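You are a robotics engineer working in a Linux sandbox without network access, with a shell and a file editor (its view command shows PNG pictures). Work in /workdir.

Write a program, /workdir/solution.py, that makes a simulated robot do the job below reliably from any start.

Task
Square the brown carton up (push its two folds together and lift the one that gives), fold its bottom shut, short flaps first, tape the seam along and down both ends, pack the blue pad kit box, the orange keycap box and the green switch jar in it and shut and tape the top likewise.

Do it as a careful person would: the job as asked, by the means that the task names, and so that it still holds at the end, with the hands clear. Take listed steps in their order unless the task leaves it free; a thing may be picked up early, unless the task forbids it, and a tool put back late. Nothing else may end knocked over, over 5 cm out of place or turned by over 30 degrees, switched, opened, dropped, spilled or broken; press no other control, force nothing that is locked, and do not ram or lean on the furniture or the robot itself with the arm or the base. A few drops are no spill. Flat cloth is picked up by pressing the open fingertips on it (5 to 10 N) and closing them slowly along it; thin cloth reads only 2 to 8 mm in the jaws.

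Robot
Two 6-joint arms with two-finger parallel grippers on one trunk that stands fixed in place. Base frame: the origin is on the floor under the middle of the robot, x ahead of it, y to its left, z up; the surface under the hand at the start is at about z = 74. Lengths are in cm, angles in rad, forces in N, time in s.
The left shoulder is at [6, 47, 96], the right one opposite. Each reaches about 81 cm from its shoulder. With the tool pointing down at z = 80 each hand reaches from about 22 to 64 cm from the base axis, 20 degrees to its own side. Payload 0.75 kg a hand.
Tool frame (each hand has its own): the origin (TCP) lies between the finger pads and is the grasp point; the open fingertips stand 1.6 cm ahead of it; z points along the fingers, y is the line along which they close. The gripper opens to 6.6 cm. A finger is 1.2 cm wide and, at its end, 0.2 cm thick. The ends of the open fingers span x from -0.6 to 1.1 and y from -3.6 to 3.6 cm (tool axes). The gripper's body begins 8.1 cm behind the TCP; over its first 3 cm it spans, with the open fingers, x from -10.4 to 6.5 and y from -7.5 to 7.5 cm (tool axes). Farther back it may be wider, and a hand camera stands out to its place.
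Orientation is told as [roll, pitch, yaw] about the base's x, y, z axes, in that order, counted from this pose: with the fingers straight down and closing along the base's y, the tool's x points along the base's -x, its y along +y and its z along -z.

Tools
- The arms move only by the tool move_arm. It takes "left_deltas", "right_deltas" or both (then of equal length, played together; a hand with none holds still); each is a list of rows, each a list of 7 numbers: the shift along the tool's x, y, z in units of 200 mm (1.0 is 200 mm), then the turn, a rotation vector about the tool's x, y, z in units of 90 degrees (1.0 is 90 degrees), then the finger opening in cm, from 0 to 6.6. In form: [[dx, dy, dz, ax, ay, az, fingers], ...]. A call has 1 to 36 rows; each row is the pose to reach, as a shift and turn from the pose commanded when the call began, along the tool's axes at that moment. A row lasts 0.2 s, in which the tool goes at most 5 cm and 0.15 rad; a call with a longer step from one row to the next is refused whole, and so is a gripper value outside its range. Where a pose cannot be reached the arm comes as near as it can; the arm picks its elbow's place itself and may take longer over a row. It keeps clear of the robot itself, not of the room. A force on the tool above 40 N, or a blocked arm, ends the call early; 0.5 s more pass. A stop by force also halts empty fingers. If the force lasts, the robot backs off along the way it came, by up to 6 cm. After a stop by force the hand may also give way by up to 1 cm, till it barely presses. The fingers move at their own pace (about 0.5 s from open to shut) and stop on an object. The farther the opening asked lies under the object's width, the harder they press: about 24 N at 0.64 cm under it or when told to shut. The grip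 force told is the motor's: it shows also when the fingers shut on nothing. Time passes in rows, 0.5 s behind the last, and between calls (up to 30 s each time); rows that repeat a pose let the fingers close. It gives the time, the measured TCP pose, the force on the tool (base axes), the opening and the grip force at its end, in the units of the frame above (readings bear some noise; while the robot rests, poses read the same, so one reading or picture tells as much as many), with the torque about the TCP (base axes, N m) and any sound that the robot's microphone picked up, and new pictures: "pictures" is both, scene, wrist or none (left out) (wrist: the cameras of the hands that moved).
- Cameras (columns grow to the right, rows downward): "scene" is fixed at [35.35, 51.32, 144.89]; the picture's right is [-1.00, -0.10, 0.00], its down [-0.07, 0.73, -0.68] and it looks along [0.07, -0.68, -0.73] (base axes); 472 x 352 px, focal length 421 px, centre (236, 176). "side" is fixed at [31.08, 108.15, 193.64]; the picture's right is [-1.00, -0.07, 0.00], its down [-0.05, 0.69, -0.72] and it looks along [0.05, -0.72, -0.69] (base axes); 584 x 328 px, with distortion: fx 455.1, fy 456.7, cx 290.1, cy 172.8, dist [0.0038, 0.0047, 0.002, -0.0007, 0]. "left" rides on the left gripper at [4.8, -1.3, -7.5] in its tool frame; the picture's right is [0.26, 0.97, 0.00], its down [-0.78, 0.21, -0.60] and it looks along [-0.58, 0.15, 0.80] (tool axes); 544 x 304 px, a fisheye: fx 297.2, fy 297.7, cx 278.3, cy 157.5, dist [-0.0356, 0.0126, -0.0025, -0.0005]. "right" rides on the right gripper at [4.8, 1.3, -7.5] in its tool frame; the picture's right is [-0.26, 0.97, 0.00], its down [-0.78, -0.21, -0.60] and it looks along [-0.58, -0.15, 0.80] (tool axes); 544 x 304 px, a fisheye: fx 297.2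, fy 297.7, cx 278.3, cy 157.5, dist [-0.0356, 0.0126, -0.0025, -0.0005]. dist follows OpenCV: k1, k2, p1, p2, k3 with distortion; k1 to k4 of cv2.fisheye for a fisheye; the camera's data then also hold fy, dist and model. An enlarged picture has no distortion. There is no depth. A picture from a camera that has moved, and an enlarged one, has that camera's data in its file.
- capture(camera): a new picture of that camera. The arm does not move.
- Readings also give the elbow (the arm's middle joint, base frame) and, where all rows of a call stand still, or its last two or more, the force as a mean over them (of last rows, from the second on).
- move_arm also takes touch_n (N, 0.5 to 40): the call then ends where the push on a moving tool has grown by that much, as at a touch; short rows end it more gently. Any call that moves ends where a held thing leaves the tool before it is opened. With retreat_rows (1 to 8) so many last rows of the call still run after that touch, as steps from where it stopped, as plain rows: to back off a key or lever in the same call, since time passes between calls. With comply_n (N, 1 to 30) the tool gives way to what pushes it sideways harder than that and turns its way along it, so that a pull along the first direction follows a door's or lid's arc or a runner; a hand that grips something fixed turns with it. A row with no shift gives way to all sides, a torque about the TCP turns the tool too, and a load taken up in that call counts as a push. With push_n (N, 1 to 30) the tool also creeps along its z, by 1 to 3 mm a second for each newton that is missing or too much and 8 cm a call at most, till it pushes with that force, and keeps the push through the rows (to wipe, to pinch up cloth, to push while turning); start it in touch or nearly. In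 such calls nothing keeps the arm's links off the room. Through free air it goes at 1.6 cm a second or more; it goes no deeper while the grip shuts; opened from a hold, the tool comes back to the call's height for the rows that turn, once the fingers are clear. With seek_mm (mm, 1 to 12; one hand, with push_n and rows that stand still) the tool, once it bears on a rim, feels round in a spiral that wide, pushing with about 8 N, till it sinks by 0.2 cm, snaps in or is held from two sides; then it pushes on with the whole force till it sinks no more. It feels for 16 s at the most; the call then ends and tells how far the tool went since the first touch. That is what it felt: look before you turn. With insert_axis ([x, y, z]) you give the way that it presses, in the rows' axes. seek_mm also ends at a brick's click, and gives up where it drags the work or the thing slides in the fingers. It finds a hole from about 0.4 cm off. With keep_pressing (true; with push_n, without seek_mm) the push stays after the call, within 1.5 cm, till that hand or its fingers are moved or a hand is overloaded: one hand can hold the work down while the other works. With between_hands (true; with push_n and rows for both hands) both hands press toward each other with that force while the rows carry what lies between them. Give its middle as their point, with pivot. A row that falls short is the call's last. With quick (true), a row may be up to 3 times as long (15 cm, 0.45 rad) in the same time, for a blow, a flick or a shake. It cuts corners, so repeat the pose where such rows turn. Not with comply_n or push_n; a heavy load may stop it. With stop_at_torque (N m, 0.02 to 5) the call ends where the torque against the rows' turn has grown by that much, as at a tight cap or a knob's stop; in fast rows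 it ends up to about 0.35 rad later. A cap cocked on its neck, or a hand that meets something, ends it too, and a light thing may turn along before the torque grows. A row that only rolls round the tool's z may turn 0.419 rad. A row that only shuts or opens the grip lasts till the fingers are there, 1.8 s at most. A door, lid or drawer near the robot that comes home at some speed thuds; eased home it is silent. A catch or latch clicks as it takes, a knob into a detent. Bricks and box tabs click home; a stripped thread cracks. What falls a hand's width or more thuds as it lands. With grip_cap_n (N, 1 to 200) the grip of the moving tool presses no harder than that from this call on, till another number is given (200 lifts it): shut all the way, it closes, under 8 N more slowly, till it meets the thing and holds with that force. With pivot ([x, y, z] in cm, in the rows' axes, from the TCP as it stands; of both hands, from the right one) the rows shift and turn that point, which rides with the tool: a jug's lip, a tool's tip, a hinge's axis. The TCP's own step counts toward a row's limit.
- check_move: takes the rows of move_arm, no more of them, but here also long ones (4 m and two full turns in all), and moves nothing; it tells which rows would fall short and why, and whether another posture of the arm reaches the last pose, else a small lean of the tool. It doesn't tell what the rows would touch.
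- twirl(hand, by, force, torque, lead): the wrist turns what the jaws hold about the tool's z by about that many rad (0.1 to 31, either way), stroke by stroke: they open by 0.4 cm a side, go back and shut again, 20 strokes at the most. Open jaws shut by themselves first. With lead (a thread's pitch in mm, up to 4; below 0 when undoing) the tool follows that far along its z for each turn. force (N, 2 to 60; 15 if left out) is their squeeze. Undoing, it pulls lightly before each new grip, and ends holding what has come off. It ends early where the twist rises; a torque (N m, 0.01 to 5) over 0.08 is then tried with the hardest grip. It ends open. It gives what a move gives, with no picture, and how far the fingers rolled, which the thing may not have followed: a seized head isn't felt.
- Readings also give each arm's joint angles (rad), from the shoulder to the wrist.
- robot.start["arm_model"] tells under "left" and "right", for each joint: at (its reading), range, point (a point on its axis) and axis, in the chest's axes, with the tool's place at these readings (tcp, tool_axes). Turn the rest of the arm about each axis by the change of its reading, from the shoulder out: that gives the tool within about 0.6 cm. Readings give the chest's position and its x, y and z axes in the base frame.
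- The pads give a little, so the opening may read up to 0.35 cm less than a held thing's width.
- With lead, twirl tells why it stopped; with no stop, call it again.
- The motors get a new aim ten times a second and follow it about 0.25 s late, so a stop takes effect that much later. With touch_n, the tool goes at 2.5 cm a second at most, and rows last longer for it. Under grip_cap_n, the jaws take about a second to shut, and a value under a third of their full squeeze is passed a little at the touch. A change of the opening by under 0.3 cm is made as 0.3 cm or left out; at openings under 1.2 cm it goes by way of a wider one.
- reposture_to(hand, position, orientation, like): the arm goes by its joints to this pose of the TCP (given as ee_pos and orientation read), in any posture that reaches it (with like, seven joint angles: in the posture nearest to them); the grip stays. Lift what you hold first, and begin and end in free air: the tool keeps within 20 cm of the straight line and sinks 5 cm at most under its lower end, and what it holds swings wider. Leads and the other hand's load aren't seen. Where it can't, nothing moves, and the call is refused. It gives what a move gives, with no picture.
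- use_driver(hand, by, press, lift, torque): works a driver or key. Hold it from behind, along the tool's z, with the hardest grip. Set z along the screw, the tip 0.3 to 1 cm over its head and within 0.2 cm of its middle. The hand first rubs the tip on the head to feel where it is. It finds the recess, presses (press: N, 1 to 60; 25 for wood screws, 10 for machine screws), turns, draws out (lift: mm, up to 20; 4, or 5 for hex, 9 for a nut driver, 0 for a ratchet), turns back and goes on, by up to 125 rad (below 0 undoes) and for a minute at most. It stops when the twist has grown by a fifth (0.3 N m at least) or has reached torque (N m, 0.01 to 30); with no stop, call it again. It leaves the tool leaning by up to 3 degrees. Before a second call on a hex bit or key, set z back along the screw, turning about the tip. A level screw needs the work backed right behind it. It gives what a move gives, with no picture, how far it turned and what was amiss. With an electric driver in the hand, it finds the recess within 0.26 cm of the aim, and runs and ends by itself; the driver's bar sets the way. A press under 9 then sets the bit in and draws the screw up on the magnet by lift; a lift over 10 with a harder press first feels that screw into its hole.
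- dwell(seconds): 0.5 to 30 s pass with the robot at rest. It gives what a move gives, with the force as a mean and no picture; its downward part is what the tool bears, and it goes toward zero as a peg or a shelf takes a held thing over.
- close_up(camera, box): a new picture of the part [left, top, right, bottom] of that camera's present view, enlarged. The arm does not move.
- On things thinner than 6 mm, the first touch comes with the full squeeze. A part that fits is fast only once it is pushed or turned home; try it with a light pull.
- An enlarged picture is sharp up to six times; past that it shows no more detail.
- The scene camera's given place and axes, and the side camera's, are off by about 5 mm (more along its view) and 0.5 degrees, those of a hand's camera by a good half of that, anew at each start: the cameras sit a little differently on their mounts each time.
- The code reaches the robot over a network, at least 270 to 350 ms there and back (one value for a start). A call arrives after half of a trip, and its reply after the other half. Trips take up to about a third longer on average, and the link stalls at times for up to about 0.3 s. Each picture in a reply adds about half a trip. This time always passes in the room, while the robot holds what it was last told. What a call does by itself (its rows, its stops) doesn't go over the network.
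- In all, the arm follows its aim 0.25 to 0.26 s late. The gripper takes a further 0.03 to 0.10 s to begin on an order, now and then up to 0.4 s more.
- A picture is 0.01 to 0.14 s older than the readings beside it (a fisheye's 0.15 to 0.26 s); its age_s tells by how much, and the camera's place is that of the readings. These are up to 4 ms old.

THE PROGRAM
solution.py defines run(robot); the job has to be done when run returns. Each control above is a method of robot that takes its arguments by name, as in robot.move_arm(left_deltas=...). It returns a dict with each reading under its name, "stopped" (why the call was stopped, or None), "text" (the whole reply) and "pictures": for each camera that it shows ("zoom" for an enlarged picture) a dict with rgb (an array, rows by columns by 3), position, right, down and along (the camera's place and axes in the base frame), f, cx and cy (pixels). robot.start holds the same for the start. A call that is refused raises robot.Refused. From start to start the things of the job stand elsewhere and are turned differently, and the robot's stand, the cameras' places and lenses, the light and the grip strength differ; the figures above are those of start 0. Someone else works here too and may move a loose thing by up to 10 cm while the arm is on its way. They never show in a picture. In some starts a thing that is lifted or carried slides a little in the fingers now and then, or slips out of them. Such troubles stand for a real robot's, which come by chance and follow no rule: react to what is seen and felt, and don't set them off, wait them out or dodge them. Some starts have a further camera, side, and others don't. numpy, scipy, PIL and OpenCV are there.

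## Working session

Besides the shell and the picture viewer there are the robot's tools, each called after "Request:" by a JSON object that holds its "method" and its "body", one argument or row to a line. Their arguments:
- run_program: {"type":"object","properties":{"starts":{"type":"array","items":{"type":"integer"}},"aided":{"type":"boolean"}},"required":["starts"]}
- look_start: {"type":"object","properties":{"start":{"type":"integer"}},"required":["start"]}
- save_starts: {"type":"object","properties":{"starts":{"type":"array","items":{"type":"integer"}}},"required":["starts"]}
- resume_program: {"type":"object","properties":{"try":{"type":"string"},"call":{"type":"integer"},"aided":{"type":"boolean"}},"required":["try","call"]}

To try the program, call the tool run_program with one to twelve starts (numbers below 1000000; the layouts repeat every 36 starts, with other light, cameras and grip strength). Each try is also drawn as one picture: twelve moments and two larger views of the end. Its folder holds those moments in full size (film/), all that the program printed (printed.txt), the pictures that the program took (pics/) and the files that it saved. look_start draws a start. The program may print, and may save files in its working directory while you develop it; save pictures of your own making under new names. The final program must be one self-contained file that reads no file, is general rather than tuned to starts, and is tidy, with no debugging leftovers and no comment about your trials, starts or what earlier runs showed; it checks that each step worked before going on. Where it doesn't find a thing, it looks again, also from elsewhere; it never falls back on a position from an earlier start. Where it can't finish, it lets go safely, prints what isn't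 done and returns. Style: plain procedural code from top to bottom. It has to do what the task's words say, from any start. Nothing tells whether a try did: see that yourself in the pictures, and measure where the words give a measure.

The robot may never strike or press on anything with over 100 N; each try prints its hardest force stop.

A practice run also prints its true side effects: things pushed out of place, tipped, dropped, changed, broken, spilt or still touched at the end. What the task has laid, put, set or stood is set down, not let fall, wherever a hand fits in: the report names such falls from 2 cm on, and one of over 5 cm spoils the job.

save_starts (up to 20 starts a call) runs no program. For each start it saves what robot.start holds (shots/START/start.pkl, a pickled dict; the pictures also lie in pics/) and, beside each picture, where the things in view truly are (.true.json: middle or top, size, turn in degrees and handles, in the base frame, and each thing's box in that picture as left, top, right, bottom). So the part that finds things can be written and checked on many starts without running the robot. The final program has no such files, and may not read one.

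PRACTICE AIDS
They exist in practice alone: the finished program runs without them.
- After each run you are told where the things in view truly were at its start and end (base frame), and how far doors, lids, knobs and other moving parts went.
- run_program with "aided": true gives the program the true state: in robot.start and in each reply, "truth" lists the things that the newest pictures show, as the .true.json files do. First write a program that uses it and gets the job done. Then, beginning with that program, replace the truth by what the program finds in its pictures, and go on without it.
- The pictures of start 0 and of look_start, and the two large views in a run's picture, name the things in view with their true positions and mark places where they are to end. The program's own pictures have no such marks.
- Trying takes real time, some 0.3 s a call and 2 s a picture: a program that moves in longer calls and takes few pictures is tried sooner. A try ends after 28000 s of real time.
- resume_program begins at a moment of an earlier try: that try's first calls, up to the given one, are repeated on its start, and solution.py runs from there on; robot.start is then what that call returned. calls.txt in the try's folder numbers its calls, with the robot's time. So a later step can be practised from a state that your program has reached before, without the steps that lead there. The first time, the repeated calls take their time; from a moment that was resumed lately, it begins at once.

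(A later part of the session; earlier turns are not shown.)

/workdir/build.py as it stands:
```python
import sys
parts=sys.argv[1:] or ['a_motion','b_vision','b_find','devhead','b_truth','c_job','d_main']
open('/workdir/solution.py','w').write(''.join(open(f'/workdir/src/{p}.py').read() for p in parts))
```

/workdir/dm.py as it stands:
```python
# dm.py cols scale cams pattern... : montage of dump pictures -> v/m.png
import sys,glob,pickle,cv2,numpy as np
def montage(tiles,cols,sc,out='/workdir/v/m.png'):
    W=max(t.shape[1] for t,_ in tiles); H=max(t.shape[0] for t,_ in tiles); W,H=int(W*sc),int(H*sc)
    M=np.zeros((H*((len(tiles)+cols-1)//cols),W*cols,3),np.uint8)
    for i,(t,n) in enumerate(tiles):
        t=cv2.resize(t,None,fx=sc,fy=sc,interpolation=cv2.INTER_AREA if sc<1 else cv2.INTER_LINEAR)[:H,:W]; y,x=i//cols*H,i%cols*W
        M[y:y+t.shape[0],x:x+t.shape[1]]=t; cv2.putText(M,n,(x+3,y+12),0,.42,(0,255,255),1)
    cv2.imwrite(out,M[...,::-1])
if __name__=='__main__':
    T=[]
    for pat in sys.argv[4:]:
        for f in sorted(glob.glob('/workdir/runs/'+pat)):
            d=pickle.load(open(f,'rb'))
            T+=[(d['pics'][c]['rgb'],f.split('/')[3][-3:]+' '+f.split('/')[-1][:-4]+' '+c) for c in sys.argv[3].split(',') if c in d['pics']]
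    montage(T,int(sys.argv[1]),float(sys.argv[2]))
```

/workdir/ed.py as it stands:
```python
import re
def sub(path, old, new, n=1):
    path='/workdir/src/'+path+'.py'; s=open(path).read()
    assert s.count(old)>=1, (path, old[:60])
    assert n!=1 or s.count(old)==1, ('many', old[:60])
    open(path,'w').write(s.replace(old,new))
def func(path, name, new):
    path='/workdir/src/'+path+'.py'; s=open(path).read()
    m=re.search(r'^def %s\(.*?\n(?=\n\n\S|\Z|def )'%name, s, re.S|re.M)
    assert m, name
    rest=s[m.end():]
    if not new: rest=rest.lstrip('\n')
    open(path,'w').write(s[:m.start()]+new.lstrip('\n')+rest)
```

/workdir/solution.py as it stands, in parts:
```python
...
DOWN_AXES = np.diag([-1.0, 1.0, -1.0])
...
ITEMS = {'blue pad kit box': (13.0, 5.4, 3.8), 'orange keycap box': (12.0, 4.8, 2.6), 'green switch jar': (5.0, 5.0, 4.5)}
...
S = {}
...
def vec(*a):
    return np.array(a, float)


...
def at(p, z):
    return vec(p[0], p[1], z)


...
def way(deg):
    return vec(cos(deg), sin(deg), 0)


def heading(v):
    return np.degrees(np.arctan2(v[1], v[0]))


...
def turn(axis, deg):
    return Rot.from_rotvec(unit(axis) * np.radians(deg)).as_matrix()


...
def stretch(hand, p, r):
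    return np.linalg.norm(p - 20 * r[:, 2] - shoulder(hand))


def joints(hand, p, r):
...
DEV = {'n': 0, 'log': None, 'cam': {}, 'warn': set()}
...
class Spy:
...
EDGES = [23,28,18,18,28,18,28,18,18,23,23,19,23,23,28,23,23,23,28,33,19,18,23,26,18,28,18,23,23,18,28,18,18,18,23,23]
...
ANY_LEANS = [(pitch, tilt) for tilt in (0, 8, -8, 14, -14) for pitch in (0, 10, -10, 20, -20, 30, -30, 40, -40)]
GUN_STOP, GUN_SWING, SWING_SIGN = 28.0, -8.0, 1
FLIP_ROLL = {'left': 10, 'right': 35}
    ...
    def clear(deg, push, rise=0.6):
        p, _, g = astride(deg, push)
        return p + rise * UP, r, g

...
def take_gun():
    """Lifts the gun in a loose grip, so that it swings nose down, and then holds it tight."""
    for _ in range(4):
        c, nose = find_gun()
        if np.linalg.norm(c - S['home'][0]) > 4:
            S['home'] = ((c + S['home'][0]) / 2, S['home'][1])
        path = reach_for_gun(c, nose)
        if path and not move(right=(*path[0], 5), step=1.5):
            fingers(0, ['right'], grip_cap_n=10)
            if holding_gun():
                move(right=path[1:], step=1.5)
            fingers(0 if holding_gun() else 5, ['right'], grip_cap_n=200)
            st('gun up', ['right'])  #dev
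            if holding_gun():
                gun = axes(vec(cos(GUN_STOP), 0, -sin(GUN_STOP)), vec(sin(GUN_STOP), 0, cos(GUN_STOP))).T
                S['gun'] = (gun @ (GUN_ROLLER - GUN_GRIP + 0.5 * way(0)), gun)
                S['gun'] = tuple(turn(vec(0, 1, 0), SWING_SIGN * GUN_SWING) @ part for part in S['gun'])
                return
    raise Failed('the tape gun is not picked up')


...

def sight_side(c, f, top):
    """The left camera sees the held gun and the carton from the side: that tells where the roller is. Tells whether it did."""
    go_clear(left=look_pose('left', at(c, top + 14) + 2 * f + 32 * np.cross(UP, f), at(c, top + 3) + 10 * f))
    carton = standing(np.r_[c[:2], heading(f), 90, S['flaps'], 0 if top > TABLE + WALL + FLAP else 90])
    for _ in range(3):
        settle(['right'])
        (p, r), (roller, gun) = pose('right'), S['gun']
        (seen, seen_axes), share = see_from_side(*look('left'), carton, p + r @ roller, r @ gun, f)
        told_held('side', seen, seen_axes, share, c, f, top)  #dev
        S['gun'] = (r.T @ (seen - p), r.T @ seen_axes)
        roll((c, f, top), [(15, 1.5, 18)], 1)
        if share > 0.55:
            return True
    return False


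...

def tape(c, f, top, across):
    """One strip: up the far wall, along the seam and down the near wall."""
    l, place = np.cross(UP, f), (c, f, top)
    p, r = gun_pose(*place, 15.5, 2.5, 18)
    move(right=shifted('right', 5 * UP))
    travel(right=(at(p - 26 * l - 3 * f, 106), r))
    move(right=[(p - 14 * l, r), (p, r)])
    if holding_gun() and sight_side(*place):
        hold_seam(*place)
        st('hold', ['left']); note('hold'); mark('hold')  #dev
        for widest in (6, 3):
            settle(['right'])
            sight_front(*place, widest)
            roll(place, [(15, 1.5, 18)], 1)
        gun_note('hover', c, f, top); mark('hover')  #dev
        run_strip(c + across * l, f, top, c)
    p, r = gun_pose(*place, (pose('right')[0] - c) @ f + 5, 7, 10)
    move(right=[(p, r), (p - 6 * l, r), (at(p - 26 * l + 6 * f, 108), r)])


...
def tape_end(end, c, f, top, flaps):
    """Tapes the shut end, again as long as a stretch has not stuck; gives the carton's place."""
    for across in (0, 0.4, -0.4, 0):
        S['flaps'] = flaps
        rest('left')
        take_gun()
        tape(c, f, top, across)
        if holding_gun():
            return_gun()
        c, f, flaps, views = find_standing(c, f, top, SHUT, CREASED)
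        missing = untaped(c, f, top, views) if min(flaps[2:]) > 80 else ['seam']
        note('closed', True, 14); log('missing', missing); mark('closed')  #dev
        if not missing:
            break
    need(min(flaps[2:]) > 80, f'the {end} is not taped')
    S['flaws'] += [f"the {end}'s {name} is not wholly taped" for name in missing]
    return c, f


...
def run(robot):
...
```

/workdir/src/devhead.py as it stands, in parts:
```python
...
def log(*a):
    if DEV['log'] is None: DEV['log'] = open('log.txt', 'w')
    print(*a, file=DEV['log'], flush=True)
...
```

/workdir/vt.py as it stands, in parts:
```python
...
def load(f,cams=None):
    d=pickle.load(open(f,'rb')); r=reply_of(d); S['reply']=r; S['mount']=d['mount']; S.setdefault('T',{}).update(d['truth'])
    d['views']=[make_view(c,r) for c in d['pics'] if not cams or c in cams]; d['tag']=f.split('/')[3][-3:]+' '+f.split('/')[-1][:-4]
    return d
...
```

```bash
cd /workdir && python3 - <<'E'
import sys; sys.path.insert(0,'/workdir')
from ed import *
C='c_job'
sub(C,"GUN_STOP, GUN_SWING, SWING_SIGN = 28.0, -8.0, 1","GUN_STOP = 36.0")
sub(C,"                S['gun'] = tuple(turn(vec(0, 1, 0), SWING_SIGN * GUN_SWING) @ part for part in S['gun'])\n","")
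sub(C,"def sight_side(c, f, top):","def sight_side(c, f, top, flaps):")
sub(C,"90, S['flaps'], 0 if","90, flaps, 0 if")
sub(C,"def tape(c, f, top, across):","def tape(c, f, top, flaps, across):")
sub(C,"sight_side(*place):","sight_side(*place, flaps):")
sub(C,"        S['flaps'] = flaps\n","")
sub(C,"tape(c, f, top, across)\n        if","tape(c, f, top, flaps, across)\n        if")
E
cat > dry.py <<'E'
import sys,os,json,glob; sys.path.insert(0,'/workdir'); n=int(sys.argv[1]) if len(sys.argv)>1 else 6
os.makedirs(f'/tmp/dry_start{n}',exist_ok=True); os.chdir(f'/tmp/dry_start{n}')
import solution as M
from solution import *
DEV['log']=sys.stdout
T={t['name']:t for f in glob.glob(f'/workdir/shots/{n}/pics/*.true.json') for t in json.load(open(f))['things']}
class Fake:
    class Refused(Exception): pass
    start=pickle.load(open(f'/workdir/shots/{n}/start.pkl','rb'))
    def __getattr__(s,name):
        def f(**k):
            r=dict(S['reply']); r['stopped']=None; r['text']=''; r['truth']=[]
            for h in S['aim']:
                p,R=S['aim'][h]; r[h+'_ee_pos']=list(p); r[h+'_orientation']=list(Rot.from_matrix(R@DOWN_AXES.T).as_euler('xyz')); r[h+'_opening']=max(S['grip'][h],2.2 if h=='right' else 0)
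            return r
        return f
for k in ('st','zoom','shot','bear_down'): setattr(M,k,lambda *a,**k:True)
for k in 'note flap_note told_tube told_standing told_item told_gun told_packed told_held gun_note learn'.split(): setattr(M,k,lambda *a:None)
ST={}
l0=M.lead
def lead(h,p,r):
    ST.setdefault(h,[]).append(np.r_[joints(h,p,r),stretch(h,p,r)]); return l0(h,p,r)
M.lead=lead
def mark(n):
    if len(sys.argv)>2: print('--',n,*[f"| {h[0]} d{a[:,6].max():.1f} q3 {abs(a[:,3]).max():.2f} q4 {a[:,4].min():.2f}..{a[:,4].max():.2f} q5 {abs(a[:,5]).max():.2f}" for h,a in ((h,np.array(v)) for h,v in sorted(ST.items()))])
    else: print(n,end=' ')
    ST.clear()
M.mark=mark
M.holding=lambda n:True
M.look=lambda *c:[{} for _ in c]
M.corrected=lambda v,e:v
M.agreement=lambda *a:0
M.onto_seam=lambda *a:{}
t=T['brown carton']; flat=[at(t['centre'],74),t['yaw']]
d0=M.drag
def drag(c,u,g,a): d0(c,u,g,a); flat[:]=g,-90
M.drag=drag
TH=[2,2,2,2,38,90,90,90]
M.see_tube=lambda *a:(np.r_[flat[0][:2],flat[1],TH.pop(0)],.9,[0]*3)
OFF=[0,vec(2,2,0)]*2
M.see_standing=lambda v,c,f,fl,b,s:(np.r_[(c+OFF.pop() if not any(fl) else c)[:2],heading(f),90,fl,b],.9,[0]*3)
M.spot_item=lambda v,k:S['items'].get(k) or (at(T[k]['centre'],74),way(T[k]['yaw']),ITEMS[k])
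M.see_item=lambda v,k,*a:S['items'][k]
g=T.get('red tape gun') or dict(centre=[t['centre'][0]+2,t['centre'][1]-37,0],yaw=-10)
M.spot_gun=M.see_gun=lambda *a:(at(g['centre'],74),way(g['yaw']))
B=np.zeros((200,300),np.uint8); B[2*EDGES[n]+2:150,:2*(75+33)]=1
M.bare_table=lambda v:B
IN=set(); p0=M.put_in
M.put_in=lambda k,*a:(IN.add(k),p0(k,*a))
M.shows_inside=lambda v,c,f,k:k in IN
M.see_from_side=lambda v,ca,ro,r,f:((ro,r),.9)
M.see_from_front=lambda v,ro,r,f,s:((ro,r),.9)
M.fit=lambda v,m,co,x,*a:(x,.9,[0,0])
M.tape_marks=lambda *a:[np.ones(2)]*3
if __name__=='__main__': M.run(Fake())
E
python3 build.py && for n in 6 19 28; do python3 dry.py $n | cut -c1-150 | grep -vE '^(lift|hover|given|press|   marks|missing)' | head -60; done
```

```text
edge 28.0 28
aside blue pad kit box [37.4 24.  74. ] -3.5 (np.float32(1.0), array([37., 28., 74.]), array([1., 0., 0.]))
aside orange keycap box [49.8 21.  74. ] -0.5 (np.float32(2.0), array([50., 23., 74.]), array([0., 1., 0.]))
cleared tube tube lift [1.6, 1.6] 1.3 0
tube lift [1.6, 1.6] 1.55 0
tube press -0.6
tube   LIMIT 112 right ['body'] [31.9 -2.  89. ] [1.43, 0.73, 1.64, -1.52, 1.32, 0.77] 45.5
standing ready? [2. 2. 0.] 0
ready? [0. 0. 0.] 0
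shorts longs hold hover mid taped    marks 0.9 100 100 | 100 100 | 100 100
closed flipped ready? [2. 2. 0.] 0
ready? [0. 0. 0.] 0
spread pack pack pack pack shorts longs hold hover mid taped    marks 0.9 100 100 | 100 100 | 100 100
closed END []
The carton is packed, shut and taped.
edge 33.0 33
aside blue pad kit box [47.6 16.2 74. ] -7.8 (np.float32(2.0), array([51., 27., 74.]), array([1., 0., 0.]))
aside orange keycap box [57.3 15.6 74. ] -1.0 (np.float32(-0.7), array([55., 19., 74.]), array([1., 0., 0.]))
aside green switch jar [66.1 15.2 74. ] -99 (np.float32(2.0), array([40., 29., 74.]), array([0., 1., 0.]))
aside orange keycap box [57.3 15.6 74. ] -1.0 (np.float32(1.5), array([57., 19., 74.]), array([1., 0., 0.]))
cleared tube tube lift [1.6, 1.6] 1.3 0
tube lift [1.6, 1.6] 1.55 0
tube press -0.6
tube standing ready? [2. 2. 0.] 0
ready? [0. 0. 0.] 0
shorts longs hold hover mid taped    marks 0.9 100 100 | 100 100 | 100 100
closed flipped ready? [2. 2. 0.] 0
ready? [0. 0. 0.] 0
spread pack pack pack pack shorts longs hold hover mid taped    marks 0.9 100 100 | 100 100 | 100 100
closed END []
The carton is packed, shut and taped.
edge 23.0 23
aside blue pad kit box [32.9 18.1 74. ] -5.1 (np.float32(9.293798), array([58., 27., 74.]), array([1., 0., 0.]))
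aside orange keycap box [46.5 24.4 74. ] -0.5 (np.float32(2.09845), array([45., 25., 74.]), array([-0.7,  0.7,  0. ]))
cleared tube tube lift [1.6, 1.6] 1.3 0
tube lift [1.6, 1.6] 1.55 0
tube press -0.6
tube   LIMIT 112 right ['body'] [31.9 -2.  89. ] [1.43, 0.73, 1.64, -1.52, 1.32, 0.77] 45.5
standing ready? [2. 2. 0.] 0
ready? [0. 0. 0.] 0
shorts longs hold hover mid taped    marks 0.9 100 100 | 100 100 | 100 100
closed flipped ready? [2. 2. 0.] 0
ready? [0. 0. 0.] 0
spread pack pack pack pack shorts longs hold hover mid taped    marks 0.9 100 100 | 100 100 | 100 100
closed END []
The carton is packed, shut and taped.
```

Request:
{"method": "run_program", "body": {
  "starts": [111,112,113,114,115,116],
  "aided": true
}}

```text
start 111: the program ran to its end; ended at 1724 s after 1226 calls; force stops 1, the hardest at 40 N; side effects: none; picture: runs/066_start111/film.png
truly, at the start (base frame, cm): brown carton middle [36.3, -21.1, 74.2], turned -78.0 degrees; blue pad kit box middle [26.2, 10.4, 75.9], turned -55.0 degrees; brown carton inside top [32.0, -22.1, 81.8], turned -78.0 degrees; orange keycap box middle [39.9, 3.9, 75.3], turned 55.0 degrees; green switch jar middle [50.4, 4.8, 76.2], turned -115.0 degrees; brown carton back wall middle [39.5, -35.8, 75.1], turned to 178.0 degrees (shut 90.0, open 0.0); brown carton back bottom flap middle [30.8, -37.7, 75.1], turned to 0.0 degrees (shut 90.0, open 0.0); brown carton front bottom flap middle [27.6, -23.0, 74.2], turned to 0.0 degrees (shut 90.0, open 0.0); brown carton left wall middle [35.6, -17.7, 74.8], turned to 2.0 degrees (shut 90.0, open 0.0); brown carton left top flap middle [43.9, -15.9, 74.8], turned to 0.0 degrees (shut 90.0, open 0.0); brown carton back top flap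 middle [48.2, -33.9, 75.1], turned to 0.0 degrees (shut 90.0, open 0.0); brown carton left bottom flap middle [27.3, -19.5, 74.8], turned to 0.0 degrees (shut 90.0, open 0.0); brown carton front top flap middle [45.0, -19.3, 74.2], turned to 0.0 degrees (shut 90.0, open 0.0); red tape gun middle [39.8, -55.5, 76.9], turned -18.0 degrees; green plug middle [38.4, 33.5, 74.5], turned -90.0 degrees; leaflet middle [67.5, -21.1, 87.3], turned -96.0 degrees
truly, at the end (base frame, cm): brown carton middle [37.4, 1.0, 79.2], turned -26.0 degrees; blue pad kit box middle [39.9, -9.0, 76.6], turned -115.0 degrees; brown carton inside top [34.0, -5.9, 74.8], turned -26.0 degrees; orange keycap box middle [51.2, 19.3, 75.3], turned 136.0 degrees; green switch jar middle [46.1, 13.3, 76.5], turned -62.0 degrees; brown carton back top flap middle [30.1, -14.9, 87.5], turned to -33.6 degrees (shut 90.0, open 0.0); brown carton front top flap middle [39.0, 4.2, 85.7], turned to -69.1 degrees (shut 90.0, open 0.0); brown carton right top flap middle [44.3, -11.0, 87.7], turned to -1.4 degrees (shut 90.0, open 0.0); brown carton back wall middle [31.0, -13.0, 79.2], turned to 91.9 degrees (shut 90.0, open 0.0); brown carton left top flap middle [24.3, -1.1, 87.7], turned to 1.1 degrees (shut 90.0, open 0.0); green cable middle [28.8, 38.5, 74.3]; green plug middle [38.4, 33.5, 74.5], turned -90.0 degrees; green plug middle [38.4, 43.5, 74.5], turned -90.0 degrees; brown carton right wall middle [44.2, -11.0, 79.2], turned to 88.1 degrees (shut 90.0, open 0.0); second keyboard half middle [49.8, 38.7, 76.1], turned -90.0 degrees; brown carton left wall middle [24.2, -1.1, 79.2], turned to 88.1 degrees (shut 90.0, open 0.0)
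truly, parts that move: brown carton back wall turns from 90 (shut) to 0 (open) degrees: 178 at the start, 48.5 to 178 on the way, 91.9 at the end; brown carton back bottom flap turns from 90 (shut) to 0 (open) degrees: 0 at the start, -3.9 to 90.4 on the way, 90 at the end; brown carton front bottom flap turns from 90 (shut) to 0 (open) degrees: 0 at the start, -3.4 to 90.4 on the way, 90 at the end; brown carton left wall turns from 90 (shut) to 0 (open) degrees: 2 at the start, 2 to 131.5 on the way, 88.1 at the end; brown carton left top flap turns from 90 (shut) to 0 (open) degrees: 0 at the start, 0 to 1.3 on the way, 1.1 at the end; brown carton back top flap turns from 90 (shut) to 0 (open) degrees: 0 at the start, -65.4 to 4.3 on the way, -33.6 at the end; brown carton left bottom flap turns from 90 (shut) to 0 (open) degrees: 0 at the start, 0 to 142.4 on the way, 89.7 at the end; brown carton front top flap turns from 90 (shut) to 0 (open) degrees: 0 at the start, -127.8 to 2.8 on the way, -69.1 at the end
Not done: the bottom's seam is not wholly taped; the bottom's near end is not wholly taped; the green switch jar is not found, and the steps after that are not done

start 112: the program ran to its end; ended at 1011 s after 721 calls; force stops 0; side effects: none; picture: runs/066_start112/film.png
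truly, at the start (base frame, cm): brown carton middle [48.6, -23.3, 74.2], turned -118.0 degrees; blue pad kit box middle [36.0, 4.7, 75.9], turned -84.0 degrees; brown carton inside top [44.7, -21.2, 81.8], turned -118.0 degrees; orange keycap box middle [46.4, 7.5, 75.3], turned -100.0 degrees; green switch jar middle [57.5, 4.5, 76.2], turned -88.0 degrees; brown carton back wall middle [41.5, -36.5, 75.1], turned to 178.0 degrees (shut 90.0, open 0.0); brown carton back bottom flap middle [33.7, -32.3, 75.1], turned to 0.0 degrees (shut 90.0, open 0.0); brown carton front bottom flap middle [40.8, -19.1, 74.2], turned to 0.0 degrees (shut 90.0, open 0.0); brown carton left wall middle [50.2, -20.2, 74.8], turned to 2.0 degrees (shut 90.0, open 0.0); brown carton left bottom flap middle [42.8, -16.2, 74.8], turned to 0.0 degrees (shut 90.0, open 0.0); brown carton right wall middle [39.8, -39.6, 74.4], turned to 2.0 degrees (shut 90.0, open 0.0); brown carton right bottom flap middle [32.3, -35.6, 74.4], turned to -0.0 degrees (shut 90.0, open 0.0); brown carton back top flap middle [49.3, -40.7, 75.1], turned to 0.0 degrees (shut 90.0, open 0.0); brown carton front top flap middle [56.4, -27.5, 74.2], turned to 0.0 degrees (shut 90.0, open 0.0); brown carton left top flap middle [57.7, -24.3, 74.8], turned to 0.0 degrees (shut 90.0, open 0.0); brown carton right top flap middle [47.3, -43.6, 74.4], turned to -0.0 degrees (shut 90.0, open 0.0)
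truly, at the end (base frame, cm): brown carton middle [48.5, -24.2, 74.2], turned -117.0 degrees; blue pad kit box middle [38.6, 25.4, 75.9], turned 2.0 degrees; brown carton inside top [44.5, -22.1, 81.9], turned -117.0 degrees; orange keycap box middle [53.4, 29.7, 76.5], turned -3.0 degrees; green switch jar middle [52.4, 21.7, 76.3], turned -87.0 degrees; brown carton back bottom flap middle [33.7, -33.4, 75.1], turned to 0.0 degrees (shut 90.0, open 0.0); brown carton back wall middle [41.6, -37.5, 75.1], turned to 178.0 degrees (shut 90.0, open 0.0); brown carton right wall middle [40.0, -40.6, 74.4], turned to 2.0 degrees (shut 90.0, open 0.0); green cable middle [38.7, 38.5, 74.3]; brown carton front bottom flap middle [40.6, -20.1, 74.2], turned to -0.0 degrees (shut 90.0, open 0.0); green plug middle [48.3, 33.5, 74.5], turned -90.0 degrees; brown carton left bottom flap middle [42.6, -17.1, 74.8], turned to 0.4 degrees (shut 90.0, open 0.0); brown carton back top flap middle [49.5, -41.6, 75.1], turned to 0.0 degrees (shut 90.0, open 0.0); brown carton right top flap middle [47.6, -44.5, 74.4], turned to -0.0 degrees (shut 90.0, open 0.0); brown carton left wall middle [50.1, -21.0, 74.8], turned to 2.0 degrees (shut 90.0, open 0.0); green plug middle [48.4, 43.5, 74.5], turned -90.0 degrees
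truly, parts that move: brown carton back wall turns from 90 (shut) to 0 (open) degrees: 178 at the start, 178 to 178 on the way, 178 at the end; brown carton back bottom flap turns from 90 (shut) to 0 (open) degrees: 0 at the start, 0 to 0 on the way, 0 at the end; brown carton front bottom flap turns from 90 (shut) to 0 (open) degrees: 0 at the start, 0 to 0 on the way, -0 at the end; brown carton left wall turns from 90 (shut) to 0 (open) degrees: 2 at the start, 2 to 2 on the way, 2 at the end; brown carton left bottom flap turns from 90 (shut) to 0 (open) degrees: 0 at the start, 0 to 0.4 on the way, 0.4 at the end; brown carton right wall turns from 90 (shut) to 0 (open) degrees: 2 at the start, 2 to 2 on the way, 2 at the end; brown carton right bottom flap turns from 90 (shut) to 0 (open) degrees: -0 at the start, -0 to -0 on the way, -0 at the end; brown carton back top flap turns from 90 (shut) to 0 (open) degrees: 0 at the start, 0 to 0 on the way, 0 at the end
Not done: the carton is not squared up, and the steps after that are not done

start 113: the program ran to its end; ended at 400 s after 268 calls; force stops 0; side effects: none; picture: runs/066_start113/film.png
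truly, at the start (base frame, cm): brown carton middle [36.0, -18.3, 74.2], turned -83.0 degrees; blue pad kit box middle [28.0, 12.1, 75.9], turned 65.0 degrees; brown carton inside top [31.6, -18.9, 81.8], turned -83.0 degrees; orange keycap box middle [39.2, 3.7, 75.3], turned 95.0 degrees; green switch jar middle [46.9, 8.1, 76.2], turned -68.0 degrees; brown carton back wall middle [37.7, -33.2, 75.1], turned to 178.0 degrees (shut 90.0, open 0.0); brown carton back top flap middle [46.6, -32.2, 75.1], turned to 0.0 degrees (shut 90.0, open 0.0); brown carton left wall middle [35.6, -14.9, 74.8], turned to 2.0 degrees (shut 90.0, open 0.0); brown carton front top flap middle [44.8, -17.3, 74.2], turned to 0.0 degrees (shut 90.0, open 0.0); brown carton back bottom flap middle [28.9, -34.3, 75.1], turned to 0.0 degrees (shut 90.0, open 0.0); brown carton left top flap middle [44.0, -13.9, 74.8], turned to 0.0 degrees (shut 90.0, open 0.0); brown carton left bottom flap middle [27.2, -15.8, 74.8], turned to 0.0 degrees (shut 90.0, open 0.0); brown carton front bottom flap middle [27.2, -19.4, 74.2], turned to 0.0 degrees (shut 90.0, open 0.0); leaflet middle [66.0, -17.8, 87.3], turned -102.0 degrees; green plug middle [38.4, 38.5, 74.5], turned -90.0 degrees; red tape gun middle [47.8, -56.2, 76.9], turned -25.0 degrees
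truly, at the end (base frame, cm): brown carton middle [27.5, -8.3, 86.6], turned -144.0 degrees; blue pad kit box middle [32.1, 25.9, 75.9], turned 88.0 degrees; brown carton inside top [32.0, -14.5, 91.1], turned -144.0 degrees; orange keycap box middle [51.4, 18.7, 75.3], turned 134.0 degrees; green switch jar middle [40.3, 24.8, 76.3], turned -69.0 degrees; brown carton right bottom flap middle [23.4, -20.7, 95.1], turned to 0.0 degrees (shut 90.0, open 0.0); brown carton back bottom flap middle [37.4, -19.9, 95.5], turned to 1.2 degrees (shut 90.0, open 0.0); brown carton right wall middle [23.4, -20.7, 86.6], turned to 94.6 degrees (shut 90.0, open 0.0); brown carton back wall middle [37.4, -20.0, 86.6], turned to 85.4 degrees (shut 90.0, open 0.0); brown carton front bottom flap middle [27.5, -8.3, 95.5], turned to 0.7 degrees (shut 90.0, open 0.0); brown carton left bottom flap middle [41.5, -7.6, 95.1], turned to 0.4 degrees (shut 90.0, open 0.0); brown carton right top flap middle [23.4, -20.6, 78.2], turned to 1.0 degrees (shut 90.0, open 0.0); brown carton back top flap middle [37.4, -20.0, 77.8], turned to 0.4 degrees (shut 90.0, open 0.0); brown carton left wall middle [41.5, -7.6, 86.6], turned to 94.6 degrees (shut 90.0, open 0.0); green plug middle [38.4, 38.5, 74.5], turned -90.0 degrees; green cable middle [28.8, 43.5, 74.3]
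truly, parts that move: brown carton back wall turns from 90 (shut) to 0 (open) degrees: 178 at the start, 45 to 178 on the way, 85.4 at the end; brown carton back top flap turns from 90 (shut) to 0 (open) degrees: 0 at the start, 0 to 0.4 on the way, 0.4 at the end; brown carton left wall turns from 90 (shut) to 0 (open) degrees: 2 at the start, 2 to 135 on the way, 94.6 at the end; brown carton front top flap turns from 90 (shut) to 0 (open) degrees: 0 at the start, -2.7 to 1.6 on the way, 1.3 at the end; brown carton back bottom flap turns from 90 (shut) to 0 (open) degrees: 0 at the start, -1.9 to 1.2 on the way, 1.2 at the end; brown carton left top flap turns from 90 (shut) to 0 (open) degrees: 0 at the start, 0 to 0 on the way, -0 at the end; brown carton left bottom flap turns from 90 (shut) to 0 (open) degrees: 0 at the start, 0 to 0.4 on the way, 0.4 at the end; brown carton front bottom flap turns from 90 (shut) to 0 (open) degrees: 0 at the start, 0 to 0.8 on the way, 0.7 at the end
Not done: the carton does not stand as it should, and the steps after that are not done

start 114: the program ran to its end; ended at 1960 s after 1515 calls; force stops 0; side effects: none; picture: runs/066_start114/film.png
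truly, at the start (base frame, cm): brown carton middle [47.3, -4.0, 74.2], turned -90.0 degrees; blue pad kit box middle [37.4, 24.0, 75.9], turned 142.0 degrees; brown carton inside top [42.8, -4.0, 81.8], turned -90.0 degrees; orange keycap box middle [49.8, 21.0, 75.3], turned -90.0 degrees; green switch jar middle [60.3, 19.0, 76.2], turned -90.0 degrees; brown carton back bottom flap middle [38.4, -19.0, 75.1], turned to 0.0 degrees (shut 90.0, open 0.0); brown carton front bottom flap middle [38.4, -4.0, 74.2], turned to 0.0 degrees (shut 90.0, open 0.0); brown carton left bottom flap middle [38.8, -0.5, 74.8], turned to 0.0 degrees (shut 90.0, open 0.0); brown carton right bottom flap middle [38.8, -22.5, 74.4], turned to -0.0 degrees (shut 90.0, open 0.0); brown carton back wall middle [47.3, -19.0, 75.1], turned to 178.0 degrees (shut 90.0, open 0.0); brown carton left wall middle [47.3, -0.5, 74.8], turned to 2.0 degrees (shut 90.0, open 0.0); brown carton right wall middle [47.3, -22.5, 74.4], turned to 2.0 degrees (shut 90.0, open 0.0); brown carton back top flap middle [56.2, -19.0, 75.1], turned to 0.0 degrees (shut 90.0, open 0.0); brown carton front top flap middle [56.2, -4.0, 74.2], turned to 0.0 degrees (shut 90.0, open 0.0); brown carton left top flap middle [55.8, -0.5, 74.8], turned to 0.0 degrees (shut 90.0, open 0.0); brown carton right top flap middle [55.8, -22.5, 74.4], turned to -0.0 degrees (shut 90.0, open 0.0)
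truly, at the end (base frame, cm): brown carton middle [36.8, 6.9, 79.2], turned -17.0 degrees; blue pad kit box middle [41.5, -2.3, 76.6], turned 70.0 degrees; orange keycap box middle [51.8, 23.7, 75.3], turned 45.0 degrees; green switch jar middle [34.6, -1.7, 76.6], turned -175.0 degrees; brown carton front top flap middle [37.6, 9.4, 87.0], turned to -44.3 degrees (shut 90.0, open 0.0); brown carton left top flap middle [27.6, 1.7, 84.1], turned to 86.8 degrees (shut 90.0, open 0.0); brown carton back top flap middle [33.3, -4.9, 86.6], turned to 52.9 degrees (shut 90.0, open 0.0); brown carton left wall middle [23.9, 2.8, 79.2], turned to 89.4 degrees (shut 90.0, open 0.0); brown carton back wall middle [32.4, -7.8, 79.2], turned to 90.6 degrees (shut 90.0, open 0.0); red tape gun middle [48.3, -41.3, 76.9], turned -9.0 degrees; brown carton right top flap middle [41.6, -2.7, 84.1], turned to 87.6 degrees (shut 90.0, open 0.0); brown carton left bottom flap middle [27.6, 1.7, 74.5], turned to 89.7 degrees (shut 90.0, open 0.0); brown carton front bottom flap middle [35.7, 3.3, 74.2], turned to 90.0 degrees (shut 90.0, open 0.0); green cable middle [38.8, 53.5, 74.3]; green plug middle [48.4, 48.5, 74.5], turned -90.0 degrees
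truly, parts that move: brown carton back bottom flap turns from 90 (shut) to 0 (open) degrees: 0 at the start, -4.7 to 90.3 on the way, 90 at the end; brown carton front bottom flap turns from 90 (shut) to 0 (open) degrees: 0 at the start, -6.3 to 90.3 on the way, 90 at the end; brown carton left bottom flap turns from 90 (shut) to 0 (open) degrees: 0 at the start, 0 to 148.5 on the way, 89.7 at the end; brown carton right bottom flap turns from 90 (shut) to 0 (open) degrees: -0 at the start, -0 to 150.6 on the way, 89.7 at the end; brown carton back wall turns from 90 (shut) to 0 (open) degrees: 178 at the start, 45 to 178 on the way, 90.6 at the end; brown carton left wall turns from 90 (shut) to 0 (open) degrees: 2 at the start, 2 to 135 on the way, 89.4 at the end; brown carton right wall turns from 90 (shut) to 0 (open) degrees: 2 at the start, 2 to 135 on the way, 89.4 at the end; brown carton back top flap turns from 90 (shut) to 0 (open) degrees: 0 at the start, -84.8 to 90.3 on the way, 52.9 at the end
Not done: the bottom's far end is not wholly taped; the bottom's near end is not wholly taped; the long top flaps are not folded, and the steps after that are not done

start 115: the program ran to its end; ended at 955 s after 675 calls; force stops 0; side effects: none; picture: runs/066_start115/film.png
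truly, at the start (base frame, cm): brown carton middle [37.3, -19.0, 74.2], turned -90.0 degrees; blue pad kit box middle [26.1, 2.5, 75.9], turned -118.0 degrees; brown carton inside top [32.8, -19.0, 81.8], turned -90.0 degrees; orange keycap box middle [42.1, 8.0, 75.3], turned 95.0 degrees; green switch jar middle [50.3, 4.0, 76.2], turned -90.0 degrees; brown carton back wall middle [37.3, -34.0, 75.1], turned to 178.0 degrees (shut 90.0, open 0.0); brown carton right wall middle [37.3, -37.5, 74.4], turned to 2.0 degrees (shut 90.0, open 0.0); brown carton back bottom flap middle [28.4, -34.0, 75.1], turned to 0.0 degrees (shut 90.0, open 0.0); brown carton back top flap middle [46.2, -34.0, 75.1], turned to 0.0 degrees (shut 90.0, open 0.0); brown carton right bottom flap middle [28.8, -37.5, 74.4], turned to -0.0 degrees (shut 90.0, open 0.0); brown carton right top flap middle [45.8, -37.5, 74.4], turned to -0.0 degrees (shut 90.0, open 0.0); red tape gun middle [39.3, -57.0, 76.9], turned -10.0 degrees; brown carton front bottom flap middle [28.4, -19.0, 74.2], turned to 0.0 degrees (shut 90.0, open 0.0); brown carton front top flap middle [46.2, -19.0, 74.2], turned to 0.0 degrees (shut 90.0, open 0.0); brown carton left wall middle [37.3, -15.5, 74.8], turned to 2.0 degrees (shut 90.0, open 0.0); brown carton left bottom flap middle [28.8, -15.5, 74.8], turned to 0.0 degrees (shut 90.0, open 0.0)
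truly, at the end (base frame, cm): brown carton middle [30.0, 10.5, 86.6], turned 178.0 degrees; blue pad kit box middle [36.4, 24.7, 75.9], turned 0.0 degrees; brown carton inside top [29.7, 2.8, 91.1], turned 178.0 degrees; orange keycap box middle [51.8, 20.6, 75.3], turned -180.0 degrees; green switch jar middle [39.2, 36.9, 76.3], turned -58.0 degrees; brown carton front bottom flap middle [29.9, 7.4, 94.0], turned to 53.1 degrees (shut 90.0, open 0.0); brown carton right bottom flap middle [22.0, 3.0, 91.4], turned to 88.7 degrees (shut 90.0, open 0.0); brown carton left bottom flap middle [36.8, 2.6, 91.3], turned to 90.3 degrees (shut 90.0, open 0.0); brown carton back bottom flap middle [29.0, -1.8, 94.0], turned to 52.9 degrees (shut 90.0, open 0.0); brown carton right wall middle [18.2, 3.2, 86.6], turned to 87.8 degrees (shut 90.0, open 0.0); brown carton front top flap middle [30.0, 10.4, 77.8], turned to 1.6 degrees (shut 90.0, open 0.0); brown carton left wall middle [40.6, 2.4, 86.6], turned to 87.8 degrees (shut 90.0, open 0.0); brown carton back wall middle [28.8, -4.9, 86.6], turned to 92.2 degrees (shut 90.0, open 0.0); green cable middle [28.8, 38.5, 74.3]; green plug middle [38.4, 33.5, 74.5], turned -90.0 degrees; green plug middle [38.4, 43.5, 74.5], turned -90.0 degrees
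truly, parts that move: brown carton back wall turns from 90 (shut) to 0 (open) degrees: 178 at the start, 45 to 178 on the way, 92.2 at the end; brown carton right wall turns from 90 (shut) to 0 (open) degrees: 2 at the start, 2 to 135 on the way, 87.8 at the end; brown carton back bottom flap turns from 90 (shut) to 0 (open) degrees: 0 at the start, -2.4 to 90.8 on the way, 52.9 at the end; brown carton back top flap turns from 90 (shut) to 0 (open) degrees: 0 at the start, -5.1 to 5.7 on the way, -0.5 at the end; brown carton right bottom flap turns from 90 (shut) to 0 (open) degrees: -0 at the start, -0 to 146.2 on the way, 88.7 at the end; brown carton right top flap turns from 90 (shut) to 0 (open) degrees: -0 at the start, -0 to 1 on the way, 1 at the end; brown carton front bottom flap turns from 90 (shut) to 0 (open) degrees: 0 at the start, -3.1 to 90.8 on the way, 53.1 at the end; brown carton front top flap turns from 90 (shut) to 0 (open) degrees: 0 at the start, -1.4 to 5.1 on the way, 1.6 at the end
Not done: the tape gun is not picked up, and the steps after that are not done

start 116: the program ran to its end; ended at 1010 s after 727 calls; force stops 0; side effects: none; picture: runs/066_start116/film.png
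truly, at the start (base frame, cm): brown carton middle [37.8, -6.9, 74.2], turned -85.0 degrees; blue pad kit box middle [25.6, 20.2, 75.9], turned -115.0 degrees; brown carton inside top [33.3, -7.3, 81.8], turned -85.0 degrees; orange keycap box middle [39.9, 13.1, 75.3], turned -15.0 degrees; green switch jar middle [51.8, 12.1, 76.2], turned -82.0 degrees; brown carton back wall middle [39.1, -21.8, 75.1], turned to 178.0 degrees (shut 90.0, open 0.0); brown carton back bottom flap middle [30.3, -22.6, 75.1], turned to 0.0 degrees (shut 90.0, open 0.0); brown carton back top flap middle [48.0, -21.0, 75.1], turned to 0.0 degrees (shut 90.0, open 0.0); brown carton right wall middle [39.4, -25.3, 74.4], turned to 2.0 degrees (shut 90.0, open 0.0); brown carton left wall middle [37.4, -3.4, 74.8], turned to 2.0 degrees (shut 90.0, open 0.0); brown carton right bottom flap middle [31.0, -26.1, 74.4], turned to -0.0 degrees (shut 90.0, open 0.0); brown carton right top flap middle [47.9, -24.5, 74.4], turned to -0.0 degrees (shut 90.0, open 0.0); brown carton front bottom flap middle [28.9, -7.7, 74.2], turned to 0.0 degrees (shut 90.0, open 0.0); brown carton front top flap middle [46.6, -6.1, 74.2], turned to 0.0 degrees (shut 90.0, open 0.0); brown carton left bottom flap middle [29.0, -4.1, 74.8], turned to 0.0 degrees (shut 90.0, open 0.0); brown carton left top flap middle [45.9, -2.6, 74.8], turned to 0.0 degrees (shut 90.0, open 0.0)
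truly, at the end (base frame, cm): brown carton middle [37.6, 2.6, 86.6], turned 161.0 degrees; blue pad kit box middle [32.3, 25.6, 75.9], turned 4.0 degrees; orange keycap box middle [48.6, 24.3, 75.3], turned 3.0 degrees; green switch jar middle [51.8, 12.1, 76.2], turned -82.0 degrees; brown carton back bottom flap middle [33.0, -8.9, 94.1], turned to 50.3 degrees (shut 90.0, open 0.0); brown carton back wall middle [32.0, -11.7, 86.6], turned to 92.6 degrees (shut 90.0, open 0.0); brown carton front bottom flap middle [36.7, 0.0, 94.4], turned to 45.6 degrees (shut 90.0, open 0.0); brown carton right bottom flap middle [27.8, -2.3, 91.2], turned to 92.0 degrees (shut 90.0, open 0.0); brown carton left bottom flap middle [41.8, -6.8, 91.4], turned to 88.6 degrees (shut 90.0, open 0.0); brown carton right wall middle [24.2, -1.0, 86.6], turned to 87.4 degrees (shut 90.0, open 0.0); red tape gun middle [38.4, -47.1, 76.9], turned 4.0 degrees; brown carton left wall middle [45.4, -8.2, 86.6], turned to 87.4 degrees (shut 90.0, open 0.0); brown carton back top flap middle [32.1, -11.6, 77.8], turned to 2.0 degrees (shut 90.0, open 0.0); green plug middle [38.4, 43.5, 74.5], turned -90.0 degrees; green cable middle [28.8, 48.5, 74.3]; brown carton front top flap middle [37.6, 2.6, 77.8], turned to -0.4 degrees (shut 90.0, open 0.0)
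truly, parts that move: brown carton back wall turns from 90 (shut) to 0 (open) degrees: 178 at the start, 45 to 178 on the way, 92.6 at the end; brown carton back bottom flap turns from 90 (shut) to 0 (open) degrees: 0 at the start, -4.1 to 90.3 on the way, 50.3 at the end; brown carton back top flap turns from 90 (shut) to 0 (open) degrees: 0 at the start, -4.7 to 2.6 on the way, 2 at the end; brown carton right wall turns from 90 (shut) to 0 (open) degrees: 2 at the start, 2 to 135 on the way, 87.4 at the end; brown carton left wall turns from 90 (shut) to 0 (open) degrees: 2 at the start, 2 to 135 on the way, 87.4 at the end; brown carton right bottom flap turns from 90 (shut) to 0 (open) degrees: -0 at the start, -0 to 154 on the way, 92 at the end; brown carton right top flap turns from 90 (shut) to 0 (open) degrees: -0 at the start, -0 to -0 on the way, -0 at the end; brown carton front bottom flap turns from 90 (shut) to 0 (open) degrees: 0 at the start, -4.9 to 83.9 on the way, 45.6 at the end
Not done: the bottom is not taped, and the steps after that are not done
```

```bash
cd /workdir && cat > lg.sh <<'E'
#!/bin/bash
# usage: lg.sh RUN [from-pattern] [grep -v pattern]
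cd /workdir; for d in runs/$1*; do echo "#### $d"; sed -n "/${2:-.}/,\$p" $d/log.txt | grep -vE "${3:-^aside|took|^flat}" | sed -E "s/(ba|fr|le|ri)[BT]=-?[01] //g; s/np.float[0-9]*//g; s/array//g; s/ +/ /g; s/\[ /[/g; s/-0\. /0 /g; s/\.([] ])/\1/g" | cut -c1-150; done
E
./lg.sh 066_start112 . '^aside|took|LIMIT|^==' | head -48; ./lg.sh 066_start113 cleared '^aside|took|^==' | tail -24
```

```text
#### runs/066_start112
 #1 tube [46.3 -21.5 -126.6 38.9] share 0.18
 err [-2.3 1.8 -8.5 36.9] w [0.9 -0.5 0 ]
 #2 tube [48.5 -23.1 -119.3 4.9] share 0.49
 err [-0.1 0.2 -1.2 2.9] w [0.9 -0.5 0 ]
 #3 tube [48.3 -23.8 -118.8 3.7] share 0.92
 err [-0.3 -0.5 -0.7 1.7] w [0.9 -0.5 0 ]
 #5 blue (([36.3, 5.3]), 96, 5.4) err [0.3 0.6] 0
 #5 orang (([65.9, -67 ]), 23, 4.8) err [19.5 -74.5] -57
 #5 green (([56.8, 5.5]), 0, 5.0) err [-0.7 1 ] 0
 #5 gun (([57.9, -62.3]), -5) None
edge 28.5 28
 #6 blue (([36.3, 4.8]), 94, 5.4) err [0.3 0.1] -2
 #7 blue (([36.3, 4.6]), 94, 5.4) err [0.3 -0.1] -2
 #8 blue (([38.8, 25.9]), 1, 5.4) err [0.2 0.5] -1
 #11 orang (([45.9, 8.4]), 79, 4.8) err [-0.5 0.9] -1
 #12 green (([56.7, 4 ]), 0, 5.0) err [-0.8 -0.5] 0
 #13 green (([57 , 4.1]), 0, 5.0) err [-0.5 -0.4] 0
 #14 green (([51.9, 22.3]), 0, 5.0) err [-0.5 0.6] 0
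 #15 orang (([46.8, 7.9]), 78, 4.8) err [0.4 0.4] -2
 #16 orang (([46.8, 7.5]), 78, 4.8) err [0.4 0 ] -2
 #17 orang (([52.7, 30.6]), -3, 4.8) err [-0.7 0.9] 0
 #18 tube [48.6 -24.2 -119.4 3.2] share 0.92
 err [0 -0.9 -1.3 1.2] w [0.9 -0.5 0 ]
 TEXT 169 left hand out of reach, approached as far as the arm can: row 1 (row 1: joint 2 at its end (1 is at the shoulder); short by 0.9 cm and 0.0 r
 press l p=[42.4 -9 77.2] err=[0 0.2 0.2] F=[-5 8 2] o=0.0 g=19.7
 press r p=[34 -39.7 78.7] err=[-0.5 -0.1 -0.5] F=[1 1 3] o=0.0 g=19.4
 #19 tube [44.6 -20 -113.3 15.1] share 0.18
 err [-4 3.4 4.8 13.1] w [0.9 -0.5 0 ]
 #20 tube [49.4 -23.1 -119.9 11.7] share 0.28
 err [0.8 0.3 -1.8 9.7] w [0.9 -0.5 0 ]
 #21 tube [48.1 -24 -118.9 3.6] share 0.90
 err [-0.5 -0.6 -0.8 1.6] w [0.9 -0.5 0 ]
 TEXT 215 left hand out of reach, approached as far as the arm can: row 1 (row 1: joint 2 at its end (1 is at the shoulder); short by 0.9 cm and 0.0 r
 press l p=[41.9 -9.3 77.6] err=[-0.2 0 0 ] F=[3 -4 1] o=0.0 g=19.2
 press r p=[33.8 -39.5 79 ] err=[-0.4 -0.1 -0.4] F=[0 0 3] o=0.0 g=19.3
 #22 tube [45 -20.6 -114.4 12.8] share 0.20
 err [-3.6 2.8 3.7 10.8] w [0.9 -0.5 0 ]
 #23 tube [49.8 -21.8 -123.3 20.8] share 0.17
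 err [1.2 1.6 -5.1 18.8] w [0.9 -0.5 0 ]
 #24 tube [48.1 -24 -118.9 3.5] share 0.92
 err [-0.5 -0.6 -0.7 1.5] w [0.9 -0.5 0 ]
 TEXT 261 left hand out of reach, approached as far as the arm can: row 1 (row 1: joint 2 at its end (1 is at the shoulder); short by 0.9 cm and 0.0 r
 press l p=[42.1 -9.3 77.8] err=[-0.1 0.3 -0.6] F=[3 -5 1] o=0.0 g=19.6
 press r p=[33.8 -39.7 79 ] err=[-0.4 0 -0.4] F=[1 0 3] o=0.0 g=18.7
 #25 tube [47.8 -22.4 -116.9 7.8] share 0.17
 err [-0.8 1 1.2 5.8] w [0.9 -0.5 0 ]
 #26 tube [49.3 -23 -121 14 ] share 0.22
given 1.3
 35 l p=[37.9 2.5 75.6] err=[1.4 0.9 0.2] F=[7 0 2] o=0.0 g=25.1
 35 r p=[37.4 -34.5 84.1] err=[0.8 -1.6 0 ] F=[-1 -11 -2] o=1.13 g=0.0
35: t=248 c=[39.8 -15.7 78.5] az=-91 w=[1 0 -0] leW=33 
 #15 tube [39.2 -8.8 -91.5 31.1] share 0.87
 err [-0.1 0 0.2 0.6] w [1 0 -0]
 90 r p=[36.7 -19 90.6] err=[0.4 -0.2 0.2] F=[-4 -6 6] o=4.56 g=5.9
90: t=298 c=[39.7 -8.7 82 ] az=-91 w=[1 0 -0] leW=92 
press 0.4
 136 r p=[37 -10.5 86.1] err=[0.4 0.1 1 ] F=[-6 -7 12] o=4.37 g=0.1
136: t=312 c=[40.2 -3 79.7] az=-91 w=[1 0 -0] leW=135 
 #16 tube [39.7 -8.8 -91 91.9] share 0.84
 err [-0.1 -0.1 0.1 0.6] w [1 0 -0]
 LIMIT 234 right ['body'] [32.6 -8.1 89 ] [1.39, 0.61, 1.9, -1.57, 1.31, 0.92] 39.9
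 pinch r p=[35.5 -8.1 89.3] err=[0 0.1 -0.3] F=[-1 -3 1] o=0.27 g=32.0
 STOPPED 238 stopped in row 2 (right hand): the arm was blocked; the commanded pose is now the measured one
 STOPPED 239 stopped in row 11 (right hand): the arm was blocked; the commanded pose is now the measured one
 #17 standing [32.7 -13.3 5.8 80.9 3.3 -3.2 6.1 -2.4] share 0.13
 err [0.2 0.9 -29.8 -4.5 3.3 -3.6 5.4 -3.6] w [0 0 -1]
 #18 standing [33 -15.1 0.4 77.3 4.4 -0.5 3.2 -9.2] share 0.17
 err [0.6 -0.9 -35.2 -8.1 4.4 -0.9 2.5 -10.4] w [0 0 -1]
 #19 standing [33.2 -16.5 7.7 89.6 6.1 -6.3 6.7 -5.5] share 0.23
 err [0.7 -2.3 -27.9 4.2 6.1 -6.7 6 -6.7] w [0 0 -1]
END ['the carton does not stand as it should, and the steps after that are not done']
```

```bash
cd /workdir && sed -n 234,241p runs/066_start113/calls.txt | cut -c1-400; ls runs/066_start113/film | head -20; python3 dm.py 3 0.7 left,right,scene '066_start112/data/0[13]_*' && cp v/m.png v/a.png
```

```text
234 343.3 s move_arm
235 350.8 s move_arm
236 352.5 s move_arm
237 360.7 s move_arm
238 362.0 s move_arm
239 364.9 s move_arm
240 366.4 s move_arm
241 368.4 s move_arm
00_0s.png
01_27s.png
02_53s.png
03_93s.png
04_125s.png
05_167s.png
06_212s.png
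07_271s.png
08_330s.png
09_375s.png
10_385s.png
11_400s.png
```

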